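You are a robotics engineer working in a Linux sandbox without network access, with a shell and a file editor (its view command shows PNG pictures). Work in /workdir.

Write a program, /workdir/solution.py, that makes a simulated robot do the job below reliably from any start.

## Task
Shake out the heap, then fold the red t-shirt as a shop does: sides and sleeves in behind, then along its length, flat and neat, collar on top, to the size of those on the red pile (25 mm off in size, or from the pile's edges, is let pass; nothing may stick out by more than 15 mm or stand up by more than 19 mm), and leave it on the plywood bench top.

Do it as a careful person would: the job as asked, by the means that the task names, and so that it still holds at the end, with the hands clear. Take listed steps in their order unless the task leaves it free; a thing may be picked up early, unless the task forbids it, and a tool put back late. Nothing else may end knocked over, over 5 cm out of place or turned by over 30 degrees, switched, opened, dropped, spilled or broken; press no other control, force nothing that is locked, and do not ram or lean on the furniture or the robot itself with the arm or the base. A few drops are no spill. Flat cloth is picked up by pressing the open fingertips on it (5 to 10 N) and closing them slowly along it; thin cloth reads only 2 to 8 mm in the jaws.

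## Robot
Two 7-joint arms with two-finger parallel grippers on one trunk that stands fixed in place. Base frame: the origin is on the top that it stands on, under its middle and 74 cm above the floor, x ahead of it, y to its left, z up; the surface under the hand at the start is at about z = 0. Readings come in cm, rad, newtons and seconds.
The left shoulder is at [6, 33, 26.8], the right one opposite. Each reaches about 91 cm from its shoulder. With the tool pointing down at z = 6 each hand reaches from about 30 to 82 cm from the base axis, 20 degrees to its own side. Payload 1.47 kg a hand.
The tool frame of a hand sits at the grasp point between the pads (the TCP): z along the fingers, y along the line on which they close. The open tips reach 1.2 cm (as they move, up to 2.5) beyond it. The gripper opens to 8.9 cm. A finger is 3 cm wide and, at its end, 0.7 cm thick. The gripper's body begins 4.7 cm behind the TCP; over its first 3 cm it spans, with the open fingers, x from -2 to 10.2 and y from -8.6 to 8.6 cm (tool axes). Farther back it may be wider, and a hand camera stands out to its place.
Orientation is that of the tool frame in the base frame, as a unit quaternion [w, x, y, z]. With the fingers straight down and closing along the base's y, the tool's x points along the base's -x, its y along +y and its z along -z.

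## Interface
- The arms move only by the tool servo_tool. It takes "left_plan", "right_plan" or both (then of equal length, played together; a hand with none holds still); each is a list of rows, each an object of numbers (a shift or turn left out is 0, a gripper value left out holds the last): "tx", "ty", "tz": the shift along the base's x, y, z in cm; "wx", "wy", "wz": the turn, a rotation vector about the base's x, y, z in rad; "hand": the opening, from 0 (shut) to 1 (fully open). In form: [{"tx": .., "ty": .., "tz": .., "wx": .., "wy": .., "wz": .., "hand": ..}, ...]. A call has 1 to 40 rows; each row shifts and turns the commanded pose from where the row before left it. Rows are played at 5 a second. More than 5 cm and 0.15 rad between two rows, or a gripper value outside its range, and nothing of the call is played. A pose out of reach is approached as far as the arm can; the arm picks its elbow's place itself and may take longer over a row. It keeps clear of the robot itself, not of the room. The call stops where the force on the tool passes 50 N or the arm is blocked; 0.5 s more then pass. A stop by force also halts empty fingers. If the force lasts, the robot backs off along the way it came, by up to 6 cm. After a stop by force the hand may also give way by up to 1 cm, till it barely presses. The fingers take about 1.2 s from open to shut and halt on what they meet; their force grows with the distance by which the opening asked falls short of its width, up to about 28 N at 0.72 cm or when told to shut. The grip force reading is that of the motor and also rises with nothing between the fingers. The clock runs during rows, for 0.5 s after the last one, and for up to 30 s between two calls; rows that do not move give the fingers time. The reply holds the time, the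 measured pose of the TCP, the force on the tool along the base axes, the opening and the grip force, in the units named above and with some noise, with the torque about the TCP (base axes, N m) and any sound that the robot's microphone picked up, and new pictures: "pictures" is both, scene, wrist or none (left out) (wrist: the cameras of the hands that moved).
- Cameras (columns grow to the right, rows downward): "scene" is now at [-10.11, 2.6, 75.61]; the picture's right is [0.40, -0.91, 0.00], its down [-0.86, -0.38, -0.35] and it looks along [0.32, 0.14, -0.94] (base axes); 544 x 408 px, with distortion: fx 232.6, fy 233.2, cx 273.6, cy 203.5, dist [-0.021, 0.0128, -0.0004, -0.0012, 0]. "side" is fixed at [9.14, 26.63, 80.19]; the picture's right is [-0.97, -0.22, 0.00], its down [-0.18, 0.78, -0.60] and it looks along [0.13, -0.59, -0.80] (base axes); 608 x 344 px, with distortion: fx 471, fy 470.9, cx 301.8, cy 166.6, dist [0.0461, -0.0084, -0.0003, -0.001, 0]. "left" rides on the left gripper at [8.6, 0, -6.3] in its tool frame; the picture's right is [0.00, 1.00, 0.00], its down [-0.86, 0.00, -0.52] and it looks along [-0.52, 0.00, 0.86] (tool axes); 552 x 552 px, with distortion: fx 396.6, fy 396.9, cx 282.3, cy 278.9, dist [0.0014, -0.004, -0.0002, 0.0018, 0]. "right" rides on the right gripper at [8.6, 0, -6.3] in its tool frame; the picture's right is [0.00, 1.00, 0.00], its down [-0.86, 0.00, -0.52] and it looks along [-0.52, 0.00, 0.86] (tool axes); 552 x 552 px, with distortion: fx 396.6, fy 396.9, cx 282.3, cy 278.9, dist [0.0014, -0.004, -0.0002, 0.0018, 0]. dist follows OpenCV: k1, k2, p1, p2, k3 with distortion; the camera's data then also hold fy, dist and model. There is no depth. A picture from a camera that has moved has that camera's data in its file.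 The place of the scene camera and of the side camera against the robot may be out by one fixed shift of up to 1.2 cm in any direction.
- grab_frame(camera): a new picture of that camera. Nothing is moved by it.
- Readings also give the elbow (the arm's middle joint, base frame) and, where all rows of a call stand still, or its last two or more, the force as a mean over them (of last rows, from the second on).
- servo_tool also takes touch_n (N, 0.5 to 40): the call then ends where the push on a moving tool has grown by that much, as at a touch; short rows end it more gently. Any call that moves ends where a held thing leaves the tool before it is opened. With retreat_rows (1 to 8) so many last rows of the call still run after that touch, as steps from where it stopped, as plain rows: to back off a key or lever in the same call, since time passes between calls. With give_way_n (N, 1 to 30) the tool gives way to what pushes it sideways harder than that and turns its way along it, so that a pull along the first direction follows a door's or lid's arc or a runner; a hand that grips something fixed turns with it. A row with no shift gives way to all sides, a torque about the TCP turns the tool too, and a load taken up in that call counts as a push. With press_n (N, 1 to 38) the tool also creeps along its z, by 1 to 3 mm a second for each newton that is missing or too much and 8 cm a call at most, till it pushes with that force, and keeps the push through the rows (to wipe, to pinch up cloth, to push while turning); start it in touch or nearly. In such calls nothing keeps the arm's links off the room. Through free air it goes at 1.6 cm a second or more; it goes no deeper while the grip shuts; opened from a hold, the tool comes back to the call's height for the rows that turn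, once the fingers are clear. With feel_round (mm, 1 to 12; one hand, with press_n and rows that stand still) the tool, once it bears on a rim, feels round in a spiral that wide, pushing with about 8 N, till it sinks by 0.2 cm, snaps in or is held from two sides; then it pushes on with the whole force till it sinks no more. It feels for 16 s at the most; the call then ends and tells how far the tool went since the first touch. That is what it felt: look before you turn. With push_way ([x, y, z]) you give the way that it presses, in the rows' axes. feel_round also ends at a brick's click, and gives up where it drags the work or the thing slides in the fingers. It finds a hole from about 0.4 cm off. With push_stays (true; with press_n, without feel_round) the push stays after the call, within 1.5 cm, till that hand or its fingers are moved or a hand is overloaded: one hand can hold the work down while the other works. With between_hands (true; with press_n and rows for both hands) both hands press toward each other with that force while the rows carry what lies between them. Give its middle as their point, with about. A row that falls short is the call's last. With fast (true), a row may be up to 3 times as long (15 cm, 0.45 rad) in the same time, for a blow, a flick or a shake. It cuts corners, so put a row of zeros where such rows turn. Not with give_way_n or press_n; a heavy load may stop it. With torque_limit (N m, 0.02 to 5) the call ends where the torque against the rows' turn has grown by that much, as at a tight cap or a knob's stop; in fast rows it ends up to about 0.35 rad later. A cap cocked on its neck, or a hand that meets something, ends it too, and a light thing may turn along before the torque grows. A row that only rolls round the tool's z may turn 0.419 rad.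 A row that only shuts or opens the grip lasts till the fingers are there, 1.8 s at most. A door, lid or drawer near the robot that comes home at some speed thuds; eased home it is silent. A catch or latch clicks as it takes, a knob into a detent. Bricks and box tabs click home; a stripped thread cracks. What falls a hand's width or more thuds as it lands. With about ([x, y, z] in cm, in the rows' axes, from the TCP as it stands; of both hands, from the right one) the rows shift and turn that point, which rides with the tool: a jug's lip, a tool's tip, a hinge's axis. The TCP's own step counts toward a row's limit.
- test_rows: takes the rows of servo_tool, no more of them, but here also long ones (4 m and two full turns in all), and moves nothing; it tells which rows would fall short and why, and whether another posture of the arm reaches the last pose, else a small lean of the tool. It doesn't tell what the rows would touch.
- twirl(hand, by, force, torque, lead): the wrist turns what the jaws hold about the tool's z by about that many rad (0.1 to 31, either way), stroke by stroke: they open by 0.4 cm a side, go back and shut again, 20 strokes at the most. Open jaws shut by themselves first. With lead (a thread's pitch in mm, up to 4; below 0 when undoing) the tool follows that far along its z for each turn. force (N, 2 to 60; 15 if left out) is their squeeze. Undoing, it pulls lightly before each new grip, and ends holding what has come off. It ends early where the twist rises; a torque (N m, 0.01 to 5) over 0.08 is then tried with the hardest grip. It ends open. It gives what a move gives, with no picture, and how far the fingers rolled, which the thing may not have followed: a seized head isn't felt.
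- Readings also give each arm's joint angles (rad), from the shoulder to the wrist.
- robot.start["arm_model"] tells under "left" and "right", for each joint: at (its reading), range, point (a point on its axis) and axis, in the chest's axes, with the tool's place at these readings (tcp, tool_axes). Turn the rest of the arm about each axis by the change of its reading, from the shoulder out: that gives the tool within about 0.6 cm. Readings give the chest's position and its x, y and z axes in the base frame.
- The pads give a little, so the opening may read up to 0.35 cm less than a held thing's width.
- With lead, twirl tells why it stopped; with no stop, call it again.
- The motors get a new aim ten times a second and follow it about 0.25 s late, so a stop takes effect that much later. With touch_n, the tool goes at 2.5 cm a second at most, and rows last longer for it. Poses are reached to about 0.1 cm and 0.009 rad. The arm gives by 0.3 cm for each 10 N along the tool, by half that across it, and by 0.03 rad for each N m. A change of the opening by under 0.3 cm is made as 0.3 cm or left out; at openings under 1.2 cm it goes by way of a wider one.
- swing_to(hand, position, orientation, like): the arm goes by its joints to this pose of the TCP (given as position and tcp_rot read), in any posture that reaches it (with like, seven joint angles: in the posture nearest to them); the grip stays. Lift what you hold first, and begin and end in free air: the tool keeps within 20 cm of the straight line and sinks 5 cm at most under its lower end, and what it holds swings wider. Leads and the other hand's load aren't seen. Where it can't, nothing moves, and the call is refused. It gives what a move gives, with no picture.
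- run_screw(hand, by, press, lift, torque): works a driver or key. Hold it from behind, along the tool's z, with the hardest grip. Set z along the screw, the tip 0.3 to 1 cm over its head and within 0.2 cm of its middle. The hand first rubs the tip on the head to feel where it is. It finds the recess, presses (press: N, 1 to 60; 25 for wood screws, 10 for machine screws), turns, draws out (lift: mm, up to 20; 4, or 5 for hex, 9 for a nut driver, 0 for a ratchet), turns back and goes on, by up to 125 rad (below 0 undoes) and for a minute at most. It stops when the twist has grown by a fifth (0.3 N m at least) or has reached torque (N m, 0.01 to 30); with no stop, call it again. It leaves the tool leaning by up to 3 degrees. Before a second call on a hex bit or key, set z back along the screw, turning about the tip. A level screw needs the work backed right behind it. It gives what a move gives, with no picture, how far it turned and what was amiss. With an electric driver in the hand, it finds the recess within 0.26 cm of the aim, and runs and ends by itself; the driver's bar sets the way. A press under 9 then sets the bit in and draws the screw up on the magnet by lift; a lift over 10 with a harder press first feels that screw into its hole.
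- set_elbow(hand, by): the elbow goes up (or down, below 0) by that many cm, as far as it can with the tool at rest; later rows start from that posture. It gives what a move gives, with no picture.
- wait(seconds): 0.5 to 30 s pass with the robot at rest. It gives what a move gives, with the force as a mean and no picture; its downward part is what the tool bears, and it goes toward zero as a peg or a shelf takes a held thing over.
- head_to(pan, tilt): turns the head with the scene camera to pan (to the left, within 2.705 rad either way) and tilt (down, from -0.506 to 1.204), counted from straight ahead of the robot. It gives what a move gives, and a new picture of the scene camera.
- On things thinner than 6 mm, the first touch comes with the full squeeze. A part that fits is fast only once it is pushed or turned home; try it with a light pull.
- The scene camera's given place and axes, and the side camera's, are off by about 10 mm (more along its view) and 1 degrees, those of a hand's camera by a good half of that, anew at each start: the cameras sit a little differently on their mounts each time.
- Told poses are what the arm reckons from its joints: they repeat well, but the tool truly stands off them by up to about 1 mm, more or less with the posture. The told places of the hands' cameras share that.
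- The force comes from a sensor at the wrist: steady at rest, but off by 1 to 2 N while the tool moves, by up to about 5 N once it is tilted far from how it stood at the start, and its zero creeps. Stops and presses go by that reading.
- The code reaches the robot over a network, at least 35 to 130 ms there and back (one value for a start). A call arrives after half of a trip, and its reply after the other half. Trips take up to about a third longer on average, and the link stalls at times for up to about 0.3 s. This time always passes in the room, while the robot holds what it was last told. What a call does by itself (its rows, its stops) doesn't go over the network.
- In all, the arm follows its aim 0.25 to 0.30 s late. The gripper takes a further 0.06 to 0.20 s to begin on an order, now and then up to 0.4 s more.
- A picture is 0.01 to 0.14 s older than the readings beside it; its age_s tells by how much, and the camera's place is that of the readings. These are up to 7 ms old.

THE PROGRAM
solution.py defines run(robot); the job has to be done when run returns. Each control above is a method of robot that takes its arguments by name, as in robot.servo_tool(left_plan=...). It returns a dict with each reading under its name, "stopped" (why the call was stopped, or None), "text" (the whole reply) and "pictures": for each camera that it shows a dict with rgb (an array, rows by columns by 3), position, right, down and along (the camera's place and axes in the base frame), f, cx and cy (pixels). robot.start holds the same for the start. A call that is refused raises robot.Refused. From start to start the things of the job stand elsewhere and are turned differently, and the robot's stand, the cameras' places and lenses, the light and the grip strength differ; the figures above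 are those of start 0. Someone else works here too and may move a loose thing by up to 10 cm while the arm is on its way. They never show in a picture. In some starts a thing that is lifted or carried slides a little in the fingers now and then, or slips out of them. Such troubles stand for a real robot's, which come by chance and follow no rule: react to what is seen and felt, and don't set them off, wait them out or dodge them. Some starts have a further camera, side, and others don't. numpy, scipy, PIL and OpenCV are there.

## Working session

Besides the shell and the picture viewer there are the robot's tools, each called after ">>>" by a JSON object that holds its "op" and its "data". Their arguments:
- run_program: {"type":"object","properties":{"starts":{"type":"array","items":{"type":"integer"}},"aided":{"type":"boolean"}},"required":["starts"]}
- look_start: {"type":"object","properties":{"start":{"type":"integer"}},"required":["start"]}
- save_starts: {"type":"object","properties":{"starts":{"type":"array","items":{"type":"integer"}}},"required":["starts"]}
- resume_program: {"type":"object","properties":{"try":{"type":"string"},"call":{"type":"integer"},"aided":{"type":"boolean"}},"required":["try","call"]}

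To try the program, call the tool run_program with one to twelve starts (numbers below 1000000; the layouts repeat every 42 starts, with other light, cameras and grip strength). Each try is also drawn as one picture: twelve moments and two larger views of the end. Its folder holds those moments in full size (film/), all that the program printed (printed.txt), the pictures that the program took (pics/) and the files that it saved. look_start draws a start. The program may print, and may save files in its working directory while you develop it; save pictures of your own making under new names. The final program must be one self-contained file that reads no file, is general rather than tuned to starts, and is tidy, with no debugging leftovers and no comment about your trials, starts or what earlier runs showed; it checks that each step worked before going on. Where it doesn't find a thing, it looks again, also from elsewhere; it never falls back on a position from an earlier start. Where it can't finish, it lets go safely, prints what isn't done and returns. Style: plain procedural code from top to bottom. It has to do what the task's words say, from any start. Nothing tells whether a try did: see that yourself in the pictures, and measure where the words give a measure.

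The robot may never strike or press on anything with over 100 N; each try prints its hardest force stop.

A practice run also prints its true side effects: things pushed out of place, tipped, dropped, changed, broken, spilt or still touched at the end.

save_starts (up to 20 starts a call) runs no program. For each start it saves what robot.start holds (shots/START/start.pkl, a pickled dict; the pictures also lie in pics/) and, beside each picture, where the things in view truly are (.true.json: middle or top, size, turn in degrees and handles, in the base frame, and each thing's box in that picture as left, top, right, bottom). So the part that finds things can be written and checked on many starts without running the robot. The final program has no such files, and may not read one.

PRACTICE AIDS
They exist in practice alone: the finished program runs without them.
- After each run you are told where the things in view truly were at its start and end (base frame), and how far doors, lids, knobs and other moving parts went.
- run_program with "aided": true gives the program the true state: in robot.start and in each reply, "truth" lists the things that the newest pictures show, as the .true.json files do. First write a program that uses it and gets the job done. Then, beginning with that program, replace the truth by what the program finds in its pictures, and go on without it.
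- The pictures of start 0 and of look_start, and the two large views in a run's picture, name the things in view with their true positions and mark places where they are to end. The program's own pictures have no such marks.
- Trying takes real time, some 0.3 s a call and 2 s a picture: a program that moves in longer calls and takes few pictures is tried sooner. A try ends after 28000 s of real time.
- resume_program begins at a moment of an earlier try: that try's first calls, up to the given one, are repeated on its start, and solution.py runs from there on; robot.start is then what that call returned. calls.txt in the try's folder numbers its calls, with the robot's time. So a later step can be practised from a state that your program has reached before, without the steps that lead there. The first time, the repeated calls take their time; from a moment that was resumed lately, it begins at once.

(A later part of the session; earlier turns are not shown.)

```bash
cd /workdir; for s in 0 1 2 5; do echo "=== $s"; grep -vE '^    [lr] |yawed|^    B' runs/016_start$s/log.txt | awk '/work/{p=1} p' | grep -vE 'carry_basket|find_basket' | cut -c1-210 | sed "s/'//g"; done | head -330
```

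```text
=== 0
  work {free: [-44.3, 45.5], size: [36.5, 28.6], middle: 0.0, lay_end: 63.0, last: -9.2} [-44.3   7.1]
    T [[8.8, -1.1, 0.2], [12.0, -3.0, 0.2], [9.0, -9.3, 3.0], [9.1, -8.0, 0.4]] neck [24.5, -7.5, 7.9] open 0.13 top 14.1 box  
    T [[8.8, -1.1, 0.2], [12.0, -3.0, 0.2], [9.0, -9.3, 3.0], [9.1, -8.0, 0.4]] neck [24.5, -7.5, 7.9] open 0.13 top 14.1 box  
  basket at 0.92 [46.5 27.7  0. ] -29.0 [46.3, 27.1, 4.3]
  basket choices [68.5, 67.2, 94.8, 94.4, 33.3, 33.0, 6.6, 0.3] heights [0.  2.5 2.5 2.5 2.5 2.5 2.5 2.5 2.5 2.5 6.  9.2 9.2 9.2 9.2 9.2 9.2 9.2 9.2 9.2 9.2 9.2 9.2 9.2 7.7]
  set down at [ 20.  -64.9   5.2]
    T [[8.8, -1.1, 0.2], [12.0, -3.0, 0.2], [9.0, -9.3, 3.0], [9.1, -8.0, 0.4]] neck [24.5, -7.5, 7.9] open 0.13 top 14.1 box  
    T [[8.8, -1.1, 0.2], [12.0, -3.0, 0.2], [9.0, -9.3, 3.0], [9.1, -8.0, 0.4]] neck [24.5, -7.5, 7.9] open 0.13 top 14.1 box  
  basket at 0.86 [ 20.2 -64.6   3.9] -29.0 [20.4, -64.5, 8.9]
#22 [   94 cpu 2.3] 52.9 head_to    
    T [[8.8, -1.1, 0.2], [12.0, -3.0, 0.2], [9.0, -9.3, 3.0], [9.1, -8.0, 0.4]] neck [24.5, -7.5, 7.9] open 0.13 top 14.1 box  
#23 [   99 cpu 2.4] 56.3 10rows look_down<find_shirt<fold_shirt   
    T [[8.8, -1.1, 0.2], [12.0, -3.0, 0.2], [9.0, -9.3, 3.0], [9.1, -8.0, 0.4]] neck [24.5, -7.5, 7.9] open 0.13 top 14.1 box  
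#24 [  116 cpu 2.8] 59.8 12rows pinch<pick_up<shake_out   
#25 [  143 cpu 2.9] 61.3 set_elbow pinch<pick_up<shake_out   
#26 [  243 cpu 2.9] 64.6 4rows pinch<pick_up<shake_out   
#27 [  451 cpu 3.8] 73.2 32rows look_at<take_trailing<take_lowest   
    T [[31.9, -6.2, 0.2], [49.1, -11.4, 0.2], [54.0, -32.9, 13.5], [51.0, -34.7, 11.9]] neck [54.2, -25.4, 30.1] open 0.16 top 33.4 box  
#28 [  504 cpu 3.9] 76.6 9rows pinch<take_trailing<take_lowest   
#29 [  599 cpu 4.0] 82.9 4rows pinch<take_trailing<take_lowest   
  grip left H0 2.7
#30 [  787 cpu 4.7] 91.3 32rows look_at<take_trailing<take_lowest   
    T [[52.9, 25.3, 29.3], [54.5, 25.5, 0.8], [35.9, -17.9, 0.8], [42.9, 11.5, 0.1]] neck [45.4, -8.1, 0.5] open 0.23 top 31.2 box  
#31 [  806 cpu 4.8] 92.8 set_elbow pinch<take_trailing<take_lowest   
#32 [  851 cpu 4.8] 95.5 10rows pinch<take_trailing<take_lowest   
#33 [  909 cpu 4.9] 98.8 4rows pinch<take_trailing<take_lowest   
  grip right S1 2.0
#34 [  965 cpu 5.2] 101.6 9rows draw_taut<shake_out<fold_shirt   
#35 [ 1032 cpu 5.2] 106.3 20rows draw_taut<shake_out<fold_shirt   
  length 72.3
#36 [ 1084 cpu 5.8] 109.0 6rows carry<shake_out<fold_shirt   
    T [[37.6, 36.3, 57.4], [42.3, 8.5, 24.4], [38.9, -36.1, 57.7], [39.1, -10.5, 32.6]] neck [44.3, -27.0, 40.0] open 0.15 top 60.5 box  
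#37 [ 1155 cpu 5.9] 112.9 15rows carry<shake_out<fold_shirt   
    T [[61.0, 37.3, 1.2], [34.0, 8.0, 0.2], [62.1, -36.5, 1.7], [41.2, -10.8, 0.5]] neck [56.4, -26.2, 0.2] open 0.36 top 4.1 box [[61.1, 37.8, 2.5], [47.1, -32.1, 1.3], [63.8, -35.0, 0.6], [63.8, 36.4, 0.2]] 
#38 [ 1190 cpu 6.0] 116.9 12rows look_down<find_shirt<shake_out   
    T [[61.8, 37.3, 0.4], [34.0, 8.0, 0.2], [64.9, -37.3, 0.8], [41.2, -10.8, 0.5]] neck [56.4, -26.2, 0.2] open 0.37 top 4.1 box [[62.2, 38.3, 1.3], [47.1, -32.1, 1.3], [65.6, -37.3, 1.8], [64.5, 37.6, 0.4]] 
  cuts [(37, [0.0, 0.8])]
#39 [ 1199 cpu 6.5] 120.2 11rows pinch<pick_up<shake_out   
#40 [ 1227 cpu 6.5] 122.7 4rows pinch<pick_up<shake_out   
#41 [ 1384 cpu 7.4] 131.2 35rows look_at<take_trailing<take_lowest   
    T [[58.1, 24.7, 30.4], [51.2, 23.5, 0.2], [21.7, 0.2, 1.1], [44.2, 10.7, 0.1]] neck [25.5, -4.1, 2.7] open 0.22 top 32.2 box  
#42 [ 1428 cpu 7.5] 133.9 10rows pinch<take_trailing<take_lowest   
#43 [ 1494 cpu 7.6] 137.2 4rows pinch<take_trailing<take_lowest   
  grip right S1 16.6
#44 [ 1678 cpu 8.4] 146.0 34rows look_at<take_trailing<take_lowest   
    T [[42.5, 10.7, 0.2], [36.8, -5.3, 0.2], [53.6, -17.3, 11.2], [49.2, -6.9, 7.5]] neck [57.2, -21.3, 23.5] open 0.18 top 31.3 box  
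#45 [ 1712 cpu 8.4] 148.7 10rows pinch<take_trailing<take_lowest   
#46 [ 1761 cpu 8.5] 151.6 4rows pinch<take_trailing<take_lowest   
  grip left H0 2.5
#47 [ 1821 cpu 8.8] 154.4 8rows draw_taut<shake_out<fold_shirt   
#48 [ 1885 cpu 8.8] 159.1 20rows draw_taut<shake_out<fold_shirt   
  length 64.4
#49 [ 1929 cpu 9.5] 162.0 8rows carry<shake_out<fold_shirt   
    T [[38.5, 32.5, 57.6], [43.9, 15.8, 19.9], [39.2, -28.7, 38.9], [38.0, -5.1, 21.2]] neck [39.9, -27.5, 52.6] open 0.16 top 60.1 box  
#50 [ 2004 cpu 9.6] 165.9 15rows carry<shake_out<fold_shirt   
    T [[61.6, 33.0, 1.7], [31.4, 16.4, 0.2], [45.4, -30.0, 0.1], [27.1, -4.6, 0.8]] neck [57.1, -27.7, 2.0] open 0.49 top 4.5 box [[28.6, 16.8, 0.5], [43.5, -32.9, 1.3], [64.3, -32.0, 0.1], [64.3, 32.1, 0.2]] 
#51 [ 2050 cpu 9.7] 170.0 12rows look_down<find_shirt<shake_out   
    T [[62.3, 33.4, 0.2], [31.4, 16.3, 0.2], [45.4, -30.0, 0.1], [27.1, -4.6, 0.7]] neck [56.6, -27.5, 1.4] open 0.49 top 4.7 box [[28.7, 16.8, 0.5], [43.5, -33.0, 1.3], [64.6, -33.0, 2.3], [65.3, 32.3, 0.2]] 
  cuts []
#52 [ 2057 cpu 10.2] 173.4 11rows pinch<pick_up<shake_out   
#53 [ 2095 cpu 10.2] 176.3 4rows pinch<pick_up<shake_out   
#54 [ 2255 cpu 11.1] 184.7 34rows look_at<take_trailing<take_lowest   
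    T [[57.4, 24.9, 30.5], [57.4, 18.5, 1.5], [32.3, -16.2, 0.7], [43.7, 18.3, 0.1]] neck [37.7, -0.6, 0.2] open 0.25 top 32.9 box  
#55 [ 2285 cpu 11.2] 187.1 8rows pinch<take_trailing<take_lowest   
#56 [ 2374 cpu 11.3] 193.3 4rows pinch<take_trailing<take_lowest   
  grip right S1 1.9
#57 [ 2551 cpu 12.1] 202.2 34rows look_at<take_trailing<take_lowest   
    T [[32.1, 9.6, 0.2], [40.9, 0.4, 2.3], [56.6, -25.1, 29.4], [25.5, 2.8, 0.1]] neck [48.9, -24.2, 0.2] open 0.25 top 30.9 box  
#58 [ 2590 cpu 12.2] 204.8 9rows pinch<take_trailing<take_lowest   
#59 [ 2693 cpu 12.3] 211.0 4rows pinch<take_trailing<take_lowest   
  grip left H0 2.6
#60 [ 2750 cpu 12.6] 213.7 8rows draw_taut<shake_out<fold_shirt   
#61 [ 2814 cpu 12.6] 218.4 20rows draw_taut<shake_out<fold_shirt   
  length 70.4
#62 [ 2858 cpu 13.1] 220.7 6rows carry<shake_out<fold_shirt   
    T [[42.2, 32.8, 56.2], [43.7, 8.7, 21.1], [40.8, -33.5, 57.6], [41.1, 23.2, 19.8]] neck [39.3, -13.5, 26.2] open 0.13 top 60.7 box  
#63 [ 2931 cpu 13.3] 224.7 15rows carry<shake_out<fold_shirt   
    T [[63.9, 33.7, 0.2], [31.6, 7.5, 0.1], [63.5, -33.9, 1.7], [27.0, 23.4, 1.0]] neck [32.4, -14.0, 0.2] open 0.56 top 4.8 box [[27.8, 25.8, 1.0], [34.4, -21.9, 0.2], [62.2, -35.4, 1.6], [64.7, 35.0, 0.2]] 
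#64 [ 2973 cpu 13.3] 228.6 12rows look_down<find_shirt<shake_out   
    T [[63.7, 33.8, 0.4], [31.6, 7.5, 0.1], [62.3, -35.6, 0.1], [27.0, 23.4, 1.0]] neck [32.3, -13.9, 0.2] open 0.56 top 4.6 box [[27.8, 25.8, 1.0], [34.1, -21.8, 0.2], [63.6, -35.7, 1.2], [64.1, 36.0, 0.8]] 
  cuts [(109, [1.0, 0.99]), (64, [0.82, 0.87]), (63, [0.85, 0.79]), (34, [0.77, 0.0])]
  shoulders [(8.6, left), (0.7, left), (1.3, right), (10.2, right)]
#65 [ 2984 cpu 13.5] 231.6 11rows pinch<spread<fold_shirt   
#66 [ 3106 cpu 13.6] 237.9 4rows pinch<spread<fold_shirt   
#67 [ 3180 cpu 14.0] 242.1 12rows draw_taut<spread<fold_shirt   
#68 [ 3204 cpu 14.0] 243.8 20rows draw_taut<spread<fold_shirt stopped in row 5 (left hand): the force on the tool changed by as much as was asked; the commanded pose now lies on the rows line, as far along as 
  length 33.9
#69 [ 3249 cpu 14.4] 247.3 8rows carry<spread<fold_shirt   
    T [[47.1, -3.5, 10.7], [45.6, -37.5, 16.4], [39.3, -29.3, 60.0], [43.9, 3.7, 52.5]] neck [39.5, -14.0, 74.0] open 0.09 top 76.4 box  
#70 [ 3289 cpu 14.5] 250.6 13rows carry<spread<fold_shirt   
    T [[29.6, -2.3, 0.1], [27.0, -39.8, 0.2], [53.9, -35.1, 21.2], [56.9, 3.5, 13.9]] neck [54.1, -13.9, 37.4] open 0.42 top 38.3 box  
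#71 [ 3329 cpu 14.5] 254.3 12rows look_at<take_trailing<spread   
    T [[29.7, -2.3, 0.2], [35.3, -38.4, 0.2], [54.6, -23.8, 1.1], [57.1, 4.3, 14.0]] neck [53.3, -2.7, 25.6] open 0.38 top 37.8 box  
  hem [23.1 -4.j  22.8-12.1j  1.  +0.1j]
#72 [ 3352 cpu 14.6] 257.5 12rows pinch<take_trailing<spread   
#73 [ 3408 cpu 14.7] 263.7 4rows pinch<take_trailing<spread   
  grip right H0 11.4
#74 [ 3446 cpu 14.9] 266.8 10rows draw_taut<spread<fold_shirt   
#75 [ 3487 cpu 15.0] 270.5 20rows draw_taut<spread<fold_shirt stopped in row 16 (left hand): the force on the tool changed by as much as was asked; the commanded pose now lies on the rows line, as far along as
  length 65.3
#76 [ 3521 cpu 15.4] 273.2 8rows carry<spread<fold_shirt   
    T [[34.3, -28.9, 47.3], [36.9, -33.3, 32.2], [35.6, 17.8, 15.4], [33.4, 25.4, 40.4]] neck [37.4, 33.3, 50.6] open 0.1 top 63.2 box  
#77 [ 3582 cpu 15.6] 277.4 17rows carry<spread<fold_shirt   
    T [[50.5, -30.2, 3.7], [40.2, -35.6, 0.2], [22.8, 14.3, 0.1], [42.5, 22.8, 1.3]] neck [52.7, 30.9, 0.3] open 0.63 top 3.9 box  
#78 [ 3607 cpu 15.7] 280.9 13rows look_down<find_shirt<spread   
    T [[50.7, -30.2, 3.6], [40.2, -35.6, 0.2], [22.8, 14.3, 0.1], [42.5, 22.8, 1.3]] neck [52.6, 31.0, 0.3] open 0.64 top 3.8 box  
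  spread (54.2-35.4j) 90.4 fits 0.95 0.95 0.49 hem [ 0.1 -0.1 -0.3 -0.5 -0.1  0.9  1.8  2.7  3.7  4.7  5.6]
#79 [ 3611 cpu 15.8] 282.9 6rows look_at<neck_seam<fold_shirt   
    T [[50.7, -30.2, 3.6], [40.2, -35.6, 0.2], [22.8, 14.3, 0.1], [42.5, 22.8, 1.3]] neck [52.6, 31.0, 0.3] open 0.64 top 3.8 box  
  neck 0.0 true front False
#80 [ 3623 cpu 15.8] 286.4 10rows pinch<lift_by_fold<turn_over   
#81 [ 3703 cpu 15.9] 292.7 4rows pinch<lift_by_fold<turn_over   
#82 [ 3759 cpu 16.3] 297.6 18rows carry<turn_over<fold_shirt   
    T [[32.2, -28.2, 18.5], [31.8, -33.7, 61.3], [29.3, 17.9, 41.5], [36.5, 24.2, 14.7]] neck [33.5, 32.0, 51.5] open 0.14 top 64.1 box  
#83 [ 3794 cpu 16.4] 301.9 17rows carry<turn_over<fold_shirt   
    T [[20.7, -28.4, 0.2], [62.8, -34.1, 0.5], [42.9, 17.4, 0.9], [31.5, 26.5, 0.2]] neck [53.4, 33.0, 0.2] open 0.76 top 3.2 box  
#84 [ 3811 cpu 16.5] 305.2 13rows look_down<find_shirt<turn_over   
    T [[20.7, -28.4, 0.2], [62.7, -34.3, 0.8], [42.9, 17.4, 0.8], [31.5, 26.5, 0.2]] neck [53.2, 33.1, 0.2] open 0.77 top 2.7 box  
  spread (41.9-32.4j) 81.6 fits 0.9 0.99 0.57 hem [-0.6 -0.5 -0.5 -0.4 -0.3 -0.3]
#85 [ 3813 cpu 16.6] 306.9 5rows look_at<neck_seam<fold_shirt   
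    T [[20.7, -28.4, 0.2], [62.7, -34.3, 0.8], [42.9, 17.4, 0.8], [31.5, 26.5, 0.2]] neck [53.2, 33.1, 0.2] open 0.77 top 2.7 box  
  neck 3.6 true front True
#86 [ 3817 cpu 16.7] 309.7 10rows pinch<lift_by_fold<fold_sides   
#87 [ 3839 cpu 16.7] 313.0 4rows pinch<lift_by_fold<fold_sides   
#88 [ 3877 cpu 17.2] 317.7 18rows carry<fold_sides<fold_shirt   
    T [[31.9, -32.2, 57.3], [33.1, -31.4, 27.2], [33.7, 20.0, 13.6], [29.2, 23.4, 43.9]] neck [32.1, 34.0, 49.5] open 0.11 top 64.5 box  
#89 [ 3898 cpu 17.3] 321.0 9rows carry<fold_sides<fold_shirt   
    T [[56.8, -32.2, 24.1], [52.4, -30.7, 0.2], [36.1, 19.4, 0.2], [54.4, 23.3, 11.1]] neck [56.1, 34.3, 16.8] open 0.28 top 31.6 box  
#90 [ 3926 cpu 17.3] 324.9 12rows carry<fold_sides<fold_shirt   
    T [[30.3, -32.1, 0.4], [50.9, -30.8, 0.2], [35.9, 19.3, 0.1], [42.4, 23.4, 0.5]] neck [39.8, 35.0, 0.2] open 0.57 top 4.6 box [[28.1, 33.5, 3.5], [26.2, -32.6, 0.1], [56.3, -29.6, 0.2], [54.0, 32.9, 1.0]] 
#91 [ 3942 cpu 17.4] 328.9 12rows look_down<find_shirt<fold_sides   
    T [[30.2, -31.6, 0.4], [50.9, -30.8, 0.2], [35.9, 19.3, 0.1], [42.4, 23.4, 0.6]] neck [39.9, 35.0, 0.2] open 0.58 top 3.2 box [[24.8, 31.4, 2.4], [25.2, -32.1, 1.0], [56.3, -29.6, 0.2], [54.0, 32.8, 1.0]] 
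  measured [68.5 30.9  1.2] turn 89.9 spreads [[-2.5, -1.3, 1.1, 1.5], [-1.6, -0.8, 0.8, 1.2], [-0.5, -0.2, 0.3, 0.3], [-1.1, -0.7, 0.5, 0.5]]
  length fold [0.2, 0.2] along 1j
#92 [ 3953 cpu 17.5] 332.4 10rows pinch<fold_length<fold_shirt   
#93 [ 3979 cpu 17.5] 335.5 4rows pinch<fold_length<fold_shirt   
#94 [ 4031 cpu 17.9] 340.5 16rows carry<fold_length<fold_shirt   
    T [[63.6, 4.1, 10.6], [53.9, -26.6, 8.5], [61.1, -22.6, 11.8], [63.1, -0.1, 13.1]] neck [66.0, -7.0, 5.7] open 0.12 top 42.7 box  
#95 [ 4069 cpu 18.0] 345.2 16rows carry<fold_length<fold_shirt   
    T [[52.1, 4.6, 0.3], [48.1, -26.6, 0.2], [49.7, -23.2, 0.3], [50.8, 0.1, 0.8]] neck [60.1, -8.2, 0.9] open 0.37 top 4.7 box [[25.0, -25.2, 2.5], [54.0, -31.7, 1.1], [54.0, 7.6, 1.5], [24.3, 4.3, 0.7]] 
#96 [ 4087 cpu 18.0] 349.4 13rows look_down<find_shirt<fold_length   
    T [[52.1, 4.6, 0.3], [48.1, -26.6, 0.2], [49.7, -23.2, 0.3], [50.9, 0.1, 0.8]] neck [60.1, -8.2, 0.8] open 0.38 top 4.7 box [[25.1, -25.1, 1.9], [54.0, -31.8, 1.0], [54.0, 7.6, 1.4], [24.2, 4.5, 0.6]] 
  measured [37.9 41.   2.7] turn -1.7 spreads [[-6.3, -3.6, 1.9, 2.2], [-1.6, -1.0, 0.2, 0.3], [-9.8, -3.3, 2.3, 2.7], [-5.5, -4.3, 1.7, 2.0]]
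#97 [ 4091 cpu 18.1] 351.7 4rows look_closely   
    T [[52.1, 4.6, 0.3], [48.1, -26.6, 0.2], [49.7, -23.2, 0.3], [50.9, 0.1, 0.8]] neck [60.1, -8.2, 0.8] open 0.38 top 4.7 box [[25.1, -25.1, 1.9], [54.0, -31.8, 1.0], [54.0, 7.6, 1.4], [24.2, 4.5, 0.6]] 
#98 [ 4093 cpu 18.1] 354.0 4rows look_closely   
    T [[52.1, 4.6, 0.3], [48.1, -26.6, 0.2], [49.7, -23.2, 0.3], [50.9, 0.1, 0.8]] neck [60.1, -8.2, 0.8] open 0.38 top 4.7 box [[25.1, -25.1, 1.9], [54.0, -31.8, 1.0], [54.0, 7.6, 1.4], [24.2, 4.5, 0.6]] 
#99 [ 4097 cpu 18.2] 356.7 5rows look_at   
    T [[52.1, 4.6, 0.3], [48.1, -26.6, 0.2], [49.7, -23.2, 0.3], [50.9, 0.1, 0.8]] neck [60.1, -8.2, 0.8] open 0.38 top 4.7 box [[25.1, -25.1, 1.9], [54.0, -31.8, 1.0], [54.0, 7.6, 1.4], [24.2, 4.5, 0.6]] 
#100 [ 4098 cpu 18.2] 358.2 set_elbow    
#101 [ 4100 cpu 18.2] 360.4 4rows    
    T [[52.1, 4.6, 0.3], [48.1, -26.6, 0.2], [49.7, -23.2, 0.3], [50.9, 0.1, 0.8]] neck [60.1, -8.2, 0.8] open 0.38 top 4.7 box [[25.1, -25.1, 1.9], [54.0, -31.8, 1.0], [54.0, 7.6, 1.4], [24.2, 4.5, 0.6]] 
    T [[52.1, 4.6, 0.3], [48.1, -26.6, 0.2], [49.7, -23.2, 0.3], [50.9, 0.1, 0.8]] neck [60.1, -8.2, 0.8] open 0.38 top 4.7 box [[25.1, -25.1, 1.9], [54.0, -31.8, 1.0], [54.0, 7.6, 1.4], [24.2, 4.5, 0.6]] 
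  basket at 0.89 [ 20.7 -64.2   3.9] -29.0 [20.4, -64.5, 8.9]
  basket choices [68.1, 66.8, 94.2, 93.7, 35.8, 35.5, 6.5, 0.4] heights [ 3.9  9.2  9.2  9.2  9.2  9.2  9.2  9.2  9.2 10.  10.  10.  10.  10.  10.  10.  10.  10.  10.  10.  10.  10.  10.   6.9  2.5]
  set down at [46.6 27.7 -0.4]
    T [[52.1, 4.6, 0.3], [48.1, -26.6, 0.2], [49.7, -23.2, 0.3], [50.9, 0.1, 0.8]] neck [60.1, -8.2, 0.8] open 0.38 top 4.7 box [[25.1, -25.1, 1.9], [54.0, -31.8, 1.0], [54.0, 7.6, 1.4], [24.2, 4.5, 0.6]] 
    T [[52.1, 4.6, 0.3], [48.1, -26.6, 0.2], [49.7, -23.2, 0.3], [50.9, 0.1, 0.8]] neck [60.1, -8.2, 0.8] open 0.38 top 4.7 box [[25.1, -25.1, 1.9], [54.0, -31.8, 1.0], [54.0, 7.6, 1.4], [24.2, 4.5, 0.6]] 
  basket at 0.92 [47.  28.5  0. ] -29.0 [46.6, 28.2, 4.3]
#114 [ 4137 cpu 18.9] 391.4 2rows    
=== 1
  work {free: [-50.0, 40.5], size: [36.8, 28.5], middle: 0.0, lay_end: 63.0, last: -3.4} [-50.   12.9]
    T [[8.8, -6.1, 0.2], [12.0, -8.0, 0.2], [9.0, -14.3, 3.0], [9.1, -13.0, 0.4]] neck [24.5, -12.5, 7.9] open 0.13 top 14.1 box  
    T [[8.8, -6.1, 0.2], [12.0, -8.0, 0.2], [9.0, -14.3, 3.0], [9.1, -13.0, 0.4]] neck [24.5, -12.5, 7.9] open 0.13 top 14.1 box  
  basket at 0.87 [34.1 28.4  0. ] 4.0 [34.3, 27.9, 4.3]
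  basket choices [69.1, 68.7, 112.0, 111.8, 33.0, 32.6, 6.5, 0.7] heights [0.  2.5 2.5 2.5 2.5 2.5 2.5 2.5 2.5 2.5 2.5 2.5 2.5 2.5 2.5 4.4 7.6 7.6 7.6 7.6 7.6 7.6 7.6 7.6 7.6 7.6 7.6 7.6 6.1]
  set down at [ 21.3 -69.8   4.7]
    T [[8.8, -6.1, 0.2], [12.0, -8.0, 0.2], [9.0, -14.3, 3.0], [9.1, -13.0, 0.4]] neck [24.5, -12.5, 7.9] open 0.13 top 14.1 box  
    T [[8.8, -6.1, 0.2], [12.0, -8.0, 0.2], [9.0, -14.3, 3.0], [9.1, -13.0, 0.4]] neck [24.5, -12.5, 7.9] open 0.13 top 14.1 box  
  basket at 0.91 [ 20.9 -69.3   3.4] 4.0 [21.4, -69.4, 9.0]
#22 [   88 cpu 2.2] 54.5 head_to    
    T [[8.8, -6.1, 0.2], [12.0, -8.0, 0.2], [9.0, -14.3, 3.0], [9.1, -13.0, 0.4]] neck [24.5, -12.5, 7.9] open 0.13 top 14.1 box  
#23 [   93 cpu 2.2] 57.7 10rows look_down<find_shirt<fold_shirt   
    T [[8.8, -6.1, 0.2], [12.0, -8.0, 0.2], [9.0, -14.3, 3.0], [9.1, -13.0, 0.4]] neck [24.5, -12.5, 7.9] open 0.13 top 14.1 box  
#24 [  119 cpu 2.6] 61.3 13rows pinch<pick_up<shake_out  WARN {r pole/3: 2.6} 
#25 [  150 cpu 2.7] 62.8 set_elbow pinch<pick_up<shake_out   
#26 [  227 cpu 2.7] 65.8 4rows pinch<pick_up<shake_out   
#27 [  417 cpu 3.7] 74.7 33rows look_at<take_trailing<take_lowest   
    T [[41.5, -27.1, 0.2], [47.4, -31.2, 0.2], [54.7, -26.8, 0.1], [50.4, -34.7, 11.4]] neck [58.5, -29.4, 11.1] open 0.09 top 35.0 box  
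#28 [  492 cpu 3.8] 78.4 11rows pinch<take_trailing<take_lowest  WARN {l clash: 2.7, r clash: 2.7} 
#29 [  559 cpu 3.9] 81.6 4rows pinch<take_trailing<take_lowest   
  grip left H0 8.9
#30 [  769 cpu 4.6] 90.9 33rows look_at<take_trailing<take_lowest   
    T [[56.5, 30.7, 19.4], [55.8, 30.7, 3.0], [40.0, 5.7, 0.1], [37.7, 9.1, 1.7]] neck [44.2, 2.2, 0.3] open 0.16 top 31.7 box  
#31 [  834 cpu 4.7] 95.7 swing_to swing<pinch<take_trailing   
#32 [  866 cpu 4.8] 98.1 9rows pinch<take_trailing<take_lowest   
#33 [  926 cpu 4.8] 101.0 4rows pinch<take_trailing<take_lowest   
  grip right S1 1.5
#34 [  981 cpu 5.1] 103.4 8rows draw_taut<shake_out<fold_shirt   
#35 [ 1054 cpu 5.2] 108.2 20rows draw_taut<shake_out<fold_shirt stopped in row 20 (right hand): the force on the tool changed by as much as was asked; the commanded pose now lies on the rows line, as far along
  length 59.0
#36 [ 1100 cpu 5.7] 110.9 8rows carry<shake_out<fold_shirt   
    T [[39.7, 24.4, 46.9], [42.5, 17.0, 33.4], [38.5, -30.3, 54.2], [40.6, -27.8, 53.0]] neck [48.2, -29.4, 34.1] open 0.15 top 60.6 box  
#37 [ 1183 cpu 5.8] 114.6 15rows carry<shake_out<fold_shirt   
    T [[54.5, 23.2, 1.6], [50.1, 14.9, 0.2], [60.3, -28.8, 3.5], [60.0, -27.7, 1.3]] neck [48.9, -30.5, 0.2] open 0.33 top 4.9 box [[47.9, 18.4, 0.7], [46.3, -30.7, 1.0], [62.7, -35.4, 1.7], [65.5, 28.0, 1.0]] 
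#38 [ 1264 cpu 5.9] 120.0 12rows look_down<find_shirt<shake_out   
    T [[55.3, 21.4, 1.5], [50.3, 14.6, 0.2], [59.0, -30.0, 4.1], [60.2, -28.0, 2.6]] neck [48.9, -30.4, 0.2] open 0.35 top 6.5 box [[47.5, 17.3, 1.1], [46.4, -30.6, 1.0], [63.0, -35.7, 1.1], [67.9, 27.0, 0.2]] 
#39 [ 1265 cpu 6.0] 121.4 set_elbow look_down<find_shirt<shake_out   
#40 [ 1270 cpu 6.0] 123.0 1rows look_down<find_shirt<shake_out   
    T [[55.3, 21.4, 1.5], [50.3, 14.6, 0.2], [59.0, -30.0, 4.1], [60.2, -28.0, 2.6]] neck [48.9, -30.4, 0.2] open 0.35 top 6.5 box [[47.5, 17.3, 1.1], [46.4, -30.6, 1.0], [63.0, -35.7, 1.1], [67.9, 27.0, 0.2]] 
  cuts [(37, [0.98, 0.01])]
#41 [ 1279 cpu 6.6] 126.4 11rows pinch<pick_up<shake_out  WARN {l walls: 0.9} 
#42 [ 1322 cpu 6.6] 129.6 4rows pinch<pick_up<shake_out  WARN {l walls: 0.8} 
#43 [ 1481 cpu 7.5] 138.8 35rows look_at<take_trailing<take_lowest  WARN {l walls: 0.8} 
    T [[57.7, 26.2, 20.0], [56.4, 22.7, 4.6], [33.5, 8.5, 0.1], [33.3, 12.9, 1.1]] neck [43.1, 6.1, 0.2] open 0.15 top 32.4 box  
#44 [ 1524 cpu 7.5] 141.4 10rows pinch<take_trailing<take_lowest   
#45 [ 1593 cpu 7.6] 144.3 4rows pinch<take_trailing<take_lowest   
  grip right S1 7.4
#46 [ 1797 cpu 8.5] 153.6 34rows look_at<take_trailing<take_lowest   
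    T [[50.8, 0.4, 0.2], [44.8, 5.6, 0.9], [50.4, -23.1, 22.3], [51.9, -18.8, 18.4]] neck [50.5, -24.3, 13.3] open 0.15 top 31.7 box  
#47 [ 1816 cpu 8.5] 155.1 set_elbow pinch<take_trailing<take_lowest   
#48 [ 1862 cpu 8.6] 158.7 11rows pinch<take_trailing<take_lowest   
#49 [ 1956 cpu 8.7] 164.9 4rows pinch<take_trailing<take_lowest   
  grip left H1 2.4
#50 [ 2005 cpu 9.0] 167.5 8rows draw_taut<shake_out<fold_shirt   
#51 [ 2081 cpu 9.0] 172.1 20rows draw_taut<shake_out<fold_shirt   
  length 60.0
#52 [ 2121 cpu 9.6] 174.8 7rows carry<shake_out<fold_shirt   
    T [[42.0, 6.6, 17.2], [38.6, 30.3, 57.5], [40.4, -0.9, 15.7], [38.0, -19.0, 48.6]] neck [38.4, -28.3, 40.5] open 0.17 top 60.3 box  
#53 [ 2193 cpu 9.7] 178.5 15rows carry<shake_out<fold_shirt   
    T [[30.1, 8.1, 0.1], [61.7, 30.7, 1.7], [32.2, -2.4, 0.1], [56.1, -18.8, 3.7]] neck [47.2, -30.4, 0.2] open 0.46 top 5.1 box [[26.9, 7.5, 1.3], [39.1, -29.8, 0.2], [63.0, -30.4, 0.7], [60.7, 32.0, 0.5]] 
#54 [ 2234 cpu 9.8] 183.0 12rows look_down<find_shirt<shake_out   
    T [[30.1, 8.1, 0.2], [61.5, 30.8, 1.4], [32.2, -2.4, 0.1], [55.9, -18.6, 3.5]] neck [46.7, -30.8, 0.2] open 0.47 top 5.1 box [[26.9, 7.5, 1.3], [38.7, -29.9, 0.2], [64.3, -30.3, 0.9], [62.1, 31.1, 1.1]] 
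  cuts [(58, [0.22, 1.0]), (53, [0.85, 0.43]), (50, [0.95, 0.51]), (38, [0.96, 0.07])]
#55 [ 2256 cpu 10.3] 187.1 11rows pinch<pick_up<shake_out   
#56 [ 2347 cpu 10.4] 193.3 4rows pinch<pick_up<shake_out   
#57 [ 2490 cpu 11.3] 201.3 33rows look_at<take_trailing<take_lowest   
    T [[62.1, 22.6, 1.4], [56.5, 25.0, 31.2], [37.6, 6.1, 0.5], [19.5, -4.2, 0.8]] neck [30.4, -8.3, 1.5] open 0.31 top 31.6 box  
#58 [ 2545 cpu 11.4] 205.0 11rows pinch<take_trailing<take_lowest   
#59 [ 2605 cpu 11.5] 208.2 4rows pinch<take_trailing<take_lowest   
  grip right S0 20.9
#60 [ 2796 cpu 12.3] 217.7 34rows look_at<take_trailing<take_lowest   
    T [[41.0, 3.8, 1.3], [32.5, 6.1, 1.0], [50.5, 1.4, 0.4], [49.4, -27.0, 4.8]] neck [53.1, -22.8, 20.9] open 0.21 top 30.3 box  
#61 [ 2827 cpu 12.4] 220.2 9rows pinch<take_trailing<take_lowest   
#62 [ 2904 cpu 12.4] 226.4 4rows pinch<take_trailing<take_lowest   
  grip left H1 2.4
#63 [ 2954 cpu 12.7] 229.1 8rows draw_taut<shake_out<fold_shirt   
#64 [ 3026 cpu 12.8] 234.4 20rows draw_taut<shake_out<fold_shirt   
  length 66.8
#65 [ 3070 cpu 13.3] 237.2 8rows carry<shake_out<fold_shirt   
    T [[43.6, 25.2, 26.6], [40.8, 32.9, 52.8], [44.0, -7.4, 17.9], [36.8, -8.9, 49.7]] neck [43.8, -27.6, 50.0] open 0.15 top 59.3 box  
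#66 [ 3142 cpu 13.5] 241.0 15rows carry<shake_out<fold_shirt   
    T [[37.0, 24.0, 0.2], [58.9, 32.7, 0.6], [31.9, -5.9, 0.1], [60.8, -9.4, 3.8]] neck [58.6, -27.8, 0.1] open 0.49 top 4.8 box [[38.3, -21.3, 0.1], [64.3, -31.6, 0.6], [64.8, 34.0, 0.3], [35.7, 23.6, 0.2]] 
#67 [ 3182 cpu 13.6] 245.5 12rows look_down<find_shirt<shake_out   
    T [[37.0, 24.0, 0.2], [58.8, 32.3, 0.6], [31.9, -5.9, 0.1], [61.0, -9.2, 3.5]] neck [58.2, -27.1, 0.2] open 0.49 top 4.7 box [[38.3, -21.3, 0.1], [63.4, -33.1, 1.6], [65.8, 34.3, 1.0], [35.7, 23.6, 0.2]] 
  cuts [(54, [0.94, 0.18]), (54, [0.25, 0.93]), (44, [0.76, 0.0]), (37, [0.76, 0.24])]
=== 2
  work {free: [-48.7, 39.5], size: [36.3, 28.3], middle: 0.0, lay_end: 63.0, last: -17.0} [-48.7  -0.9]
    T [[29.2, -15.9, 0.2], [26.0, -14.0, 0.2], [29.0, -7.7, 3.0], [28.9, -9.0, 0.4]] neck [13.5, -9.5, 7.9] open 0.12 top 14.1 box  
    T [[29.2, -15.9, 0.2], [26.0, -14.0, 0.2], [29.0, -7.7, 3.0], [28.9, -9.0, 0.4]] neck [13.5, -9.5, 7.9] open 0.12 top 14.1 box  
  basket at 0.95 [33.5 15.2  0. ] -4.0 [33.4, 15.3, 4.3]
  basket choices [69.4, 69.1, 109.8, 109.5, 12.3, 12.0, 6.6, 0.4] heights [0.  2.5 2.5 2.5 2.5 2.5 2.5 2.5 2.5 2.5 2.5 2.5 2.5 2.5 2.5 2.5 2.5 5.  8.4 8.4 8.4 8.4 8.4 8.4 8.4 8.4 6.9]
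  set down at [ 15.7 -68.6   4.7]
    T [[29.2, -15.9, 0.2], [26.0, -14.0, 0.2], [29.0, -7.7, 3.0], [28.9, -9.0, 0.4]] neck [13.5, -9.5, 7.9] open 0.12 top 14.1 box  
    T [[29.2, -15.9, 0.2], [26.0, -14.0, 0.2], [29.0, -7.7, 3.0], [28.9, -9.0, 0.4]] neck [13.5, -9.5, 7.9] open 0.12 top 14.1 box  
  basket at 0.77 [ 15.5 -67.9   3.4] -4.0 [15.6, -68.3, 8.9]
#23 [  100 cpu 2.1] 55.0 head_to    
    T [[29.2, -15.9, 0.2], [26.0, -14.0, 0.2], [29.0, -7.7, 3.0], [28.9, -9.0, 0.4]] neck [13.5, -9.5, 7.9] open 0.12 top 14.1 box  
#24 [  105 cpu 2.2] 58.6 10rows look_down<find_shirt<fold_shirt   
    T [[29.2, -15.9, 0.2], [26.0, -14.0, 0.2], [29.0, -7.7, 3.0], [28.9, -9.0, 0.4]] neck [13.5, -9.5, 7.9] open 0.12 top 14.1 box  
#25 [  108 cpu 2.5] 60.5 set_elbow pinch<pick_up<shake_out   
#26 [  122 cpu 2.6] 64.1 10rows pinch<pick_up<shake_out   
#27 [  174 cpu 2.6] 66.8 4rows pinch<pick_up<shake_out   
#28 [  370 cpu 3.5] 76.0 34rows look_at<take_trailing<take_lowest   
    T [[61.5, -22.9, 19.3], [52.6, -20.9, 0.1], [32.2, -0.7, 0.1], [55.8, -21.9, 0.1]] neck [39.3, -8.5, 0.5] open 0.18 top 31.6 box  
#29 [  410 cpu 3.6] 78.8 10rows pinch<take_trailing<take_lowest   
#30 [  463 cpu 3.7] 81.7 4rows pinch<take_trailing<take_lowest   
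  grip left S1 3.2
#31 [  667 cpu 4.5] 91.2 34rows look_at<take_trailing<take_lowest   
    T [[39.6, -0.9, 1.0], [48.5, -0.1, 1.9], [55.6, 23.9, 27.0], [46.3, 4.9, 4.6]] neck [61.2, 22.1, 18.4] open 0.17 top 31.4 box  
#32 [  696 cpu 4.6] 92.6 set_elbow pinch<take_trailing<take_lowest   
#33 [  755 cpu 4.6] 96.1 10rows pinch<take_trailing<take_lowest   
#34 [  800 cpu 4.7] 99.1 4rows pinch<take_trailing<take_lowest   
  grip right H0 3.4
#35 [  873 cpu 5.0] 102.4 9rows draw_taut<shake_out<fold_shirt   
#36 [  948 cpu 5.1] 107.1 20rows draw_taut<shake_out<fold_shirt   
  length 60.1
#37 [  999 cpu 5.6] 109.8 7rows carry<shake_out<fold_shirt   
    T [[37.6, -31.5, 58.6], [45.6, -9.8, 20.0], [39.5, 26.7, 56.5], [46.5, -8.6, 29.1]] neck [45.7, 21.2, 49.5] open 0.17 top 60.2 box  
#38 [ 1088 cpu 5.8] 113.6 15rows carry<shake_out<fold_shirt   
    T [[61.0, -31.9, 3.0], [31.4, -8.3, 0.2], [61.2, 27.3, 1.7], [43.2, -8.0, 0.2]] neck [60.6, 19.6, 1.2] open 0.29 top 6.2 box [[30.3, -8.0, 0.7], [61.0, -31.9, 3.0], [67.4, 25.2, 1.4], [61.0, 31.9, 1.9]] 
#39 [ 1143 cpu 5.9] 117.3 12rows look_down<find_shirt<shake_out   
    T [[61.9, -32.7, 1.5], [31.4, -8.3, 0.2], [60.4, 26.8, 2.4], [43.2, -8.0, 0.2]] neck [60.4, 19.3, 1.2] open 0.3 top 6.8 box [[30.3, -8.0, 0.7], [61.9, -32.7, 1.5], [67.0, 25.0, 1.2], [61.9, 32.8, 2.1]] 
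  cuts [(41, [0.26, 0.79]), (41, [0.36, 0.77]), (34, [0.78, 0.0])]
#40 [ 1149 cpu 6.4] 120.7 11rows pinch<pick_up<shake_out   
#41 [ 1231 cpu 6.4] 127.0 4rows pinch<pick_up<shake_out   
#42 [ 1416 cpu 7.3] 136.2 35rows look_at<take_trailing<take_lowest   
    T [[57.8, -24.8, 31.7], [57.8, -15.2, 0.2], [28.0, 19.6, 0.1], [40.1, -15.1, 0.1]] neck [29.8, -5.0, 0.3] open 0.26 top 32.4 box  
#43 [ 1469 cpu 7.4] 140.2 12rows pinch<take_trailing<take_lowest   
#44 [ 1577 cpu 7.5] 146.4 4rows pinch<take_trailing<take_lowest   
  grip left S1 2.1
#45 [ 1760 cpu 8.4] 156.0 34rows look_at<take_trailing<take_lowest   
    T [[32.1, -21.4, 0.2], [36.4, 8.6, 0.4], [54.1, 25.6, 27.7], [28.8, -12.8, 0.1]] neck [55.6, 8.2, 1.5] open 0.29 top 30.5 box  
#46 [ 1805 cpu 8.5] 159.4 9rows pinch<take_trailing<take_lowest   
#47 [ 1850 cpu 8.5] 162.4 4rows pinch<take_trailing<take_lowest   
  grip right H0 1.9
#48 [ 1900 cpu 8.8] 165.2 8rows draw_taut<shake_out<fold_shirt   
#49 [ 1961 cpu 8.9] 169.9 20rows draw_taut<shake_out<fold_shirt   
  length 76.4
#50 [ 2006 cpu 9.4] 172.7 8rows carry<shake_out<fold_shirt   
    T [[38.8, -38.1, 57.2], [42.7, -8.9, 24.8], [39.5, 37.3, 55.7], [41.0, -17.5, 12.3]] neck [38.9, 18.2, 22.9] open 0.14 top 59.8 box  
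#51 [ 2078 cpu 9.6] 176.6 15rows carry<shake_out<fold_shirt   
    T [[62.0, -38.6, 0.9], [32.4, -7.5, 0.6], [61.3, 38.0, 0.2], [38.3, -16.8, 0.1]] neck [30.2, 19.1, 0.2] open 0.54 top 3.4 box [[32.4, 26.7, 0.2], [28.8, -20.1, 1.1], [64.1, -37.5, 1.2], [62.4, 38.7, 0.7]] 
#52 [ 2112 cpu 9.6] 180.7 12rows look_down<find_shirt<shake_out   
    T [[63.2, -39.5, 0.2], [32.4, -7.5, 0.6], [60.9, 37.7, 0.3], [38.3, -16.8, 0.1]] neck [30.2, 19.1, 0.2] open 0.55 top 2.8 box [[32.1, 26.7, 0.2], [28.7, -20.1, 1.0], [63.7, -39.2, 1.2], [62.9, 38.9, 1.5]] 
  cuts []
#53 [ 2118 cpu 10.2] 184.1 11rows pinch<pick_up<shake_out   
#54 [ 2145 cpu 10.2] 186.8 4rows pinch<pick_up<shake_out   
#55 [ 2296 cpu 11.1] 195.1 34rows look_at<take_trailing<take_lowest   
    T [[59.2, -24.5, 30.0], [54.0, -9.8, 3.7], [34.1, 14.4, 0.4], [46.2, -18.3, 0.1]] neck [31.7, -4.5, 0.2] open 0.21 top 32.4 box  
#56 [ 2338 cpu 11.2] 197.4 8rows pinch<take_trailing<take_lowest   
#57 [ 2392 cpu 11.2] 200.3 4rows pinch<take_trailing<take_lowest   
  grip left S1 12.2
#58 [ 2596 cpu 12.1] 209.9 34rows look_at<take_trailing<take_lowest   
    T [[37.4, -13.6, 0.4], [38.3, 12.9, 0.2], [54.6, 27.6, 21.7], [40.3, 6.4, 0.7]] neck [57.4, 28.4, 12.2] open 0.2 top 31.6 box  
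#59 [ 2644 cpu 12.2] 213.2 9rows pinch<take_trailing<take_lowest   
#60 [ 2685 cpu 12.2] 216.3 4rows pinch<take_trailing<take_lowest   
  grip right H0 2.3
#61 [ 2752 cpu 12.5] 219.9 9rows draw_taut<shake_out<fold_shirt   
#62 [ 2820 cpu 12.6] 224.6 20rows draw_taut<shake_out<fold_shirt   
  length 68.3
#63 [ 2867 cpu 13.1] 227.3 8rows carry<shake_out<fold_shirt   
    T [[38.9, -34.2, 57.4], [43.6, -9.8, 20.1], [38.9, 34.6, 49.3], [42.9, -2.1, 15.9]] neck [42.3, 27.6, 40.0] open 0.16 top 60.2 box  
#64 [ 2944 cpu 13.2] 231.2 15rows carry<shake_out<fold_shirt   
    T [[61.9, -34.7, 1.4], [33.3, -9.2, 0.1], [60.4, 34.3, 1.3], [35.4, -2.6, 0.1]] neck [47.8, 27.7, 0.2] open 0.45 top 4.0 box [[40.1, 25.7, 0.7], [30.0, -11.1, 0.8], [64.8, -32.8, 0.8], [65.3, 33.8, 0.5]] 
#65 [ 2995 cpu 13.3] 236.1 12rows look_down<find_shirt<shake_out   
    T [[62.1, -35.7, 0.4], [33.2, -9.1, 0.2], [60.1, 33.9, 1.3], [35.4, -2.6, 0.1]] neck [47.6, 27.7, 0.2] open 0.45 top 4.4 box [[30.0, -11.1, 0.8], [63.6, -35.0, 1.5], [66.1, 33.5, 1.0], [40.0, 25.6, 0.7]] 
  cuts [(55, [0.97, 0.68]), (45, [0.62, 0.96])]
#66 [ 3007 cpu 13.7] 239.4 11rows pinch<pick_up<shake_out   
```

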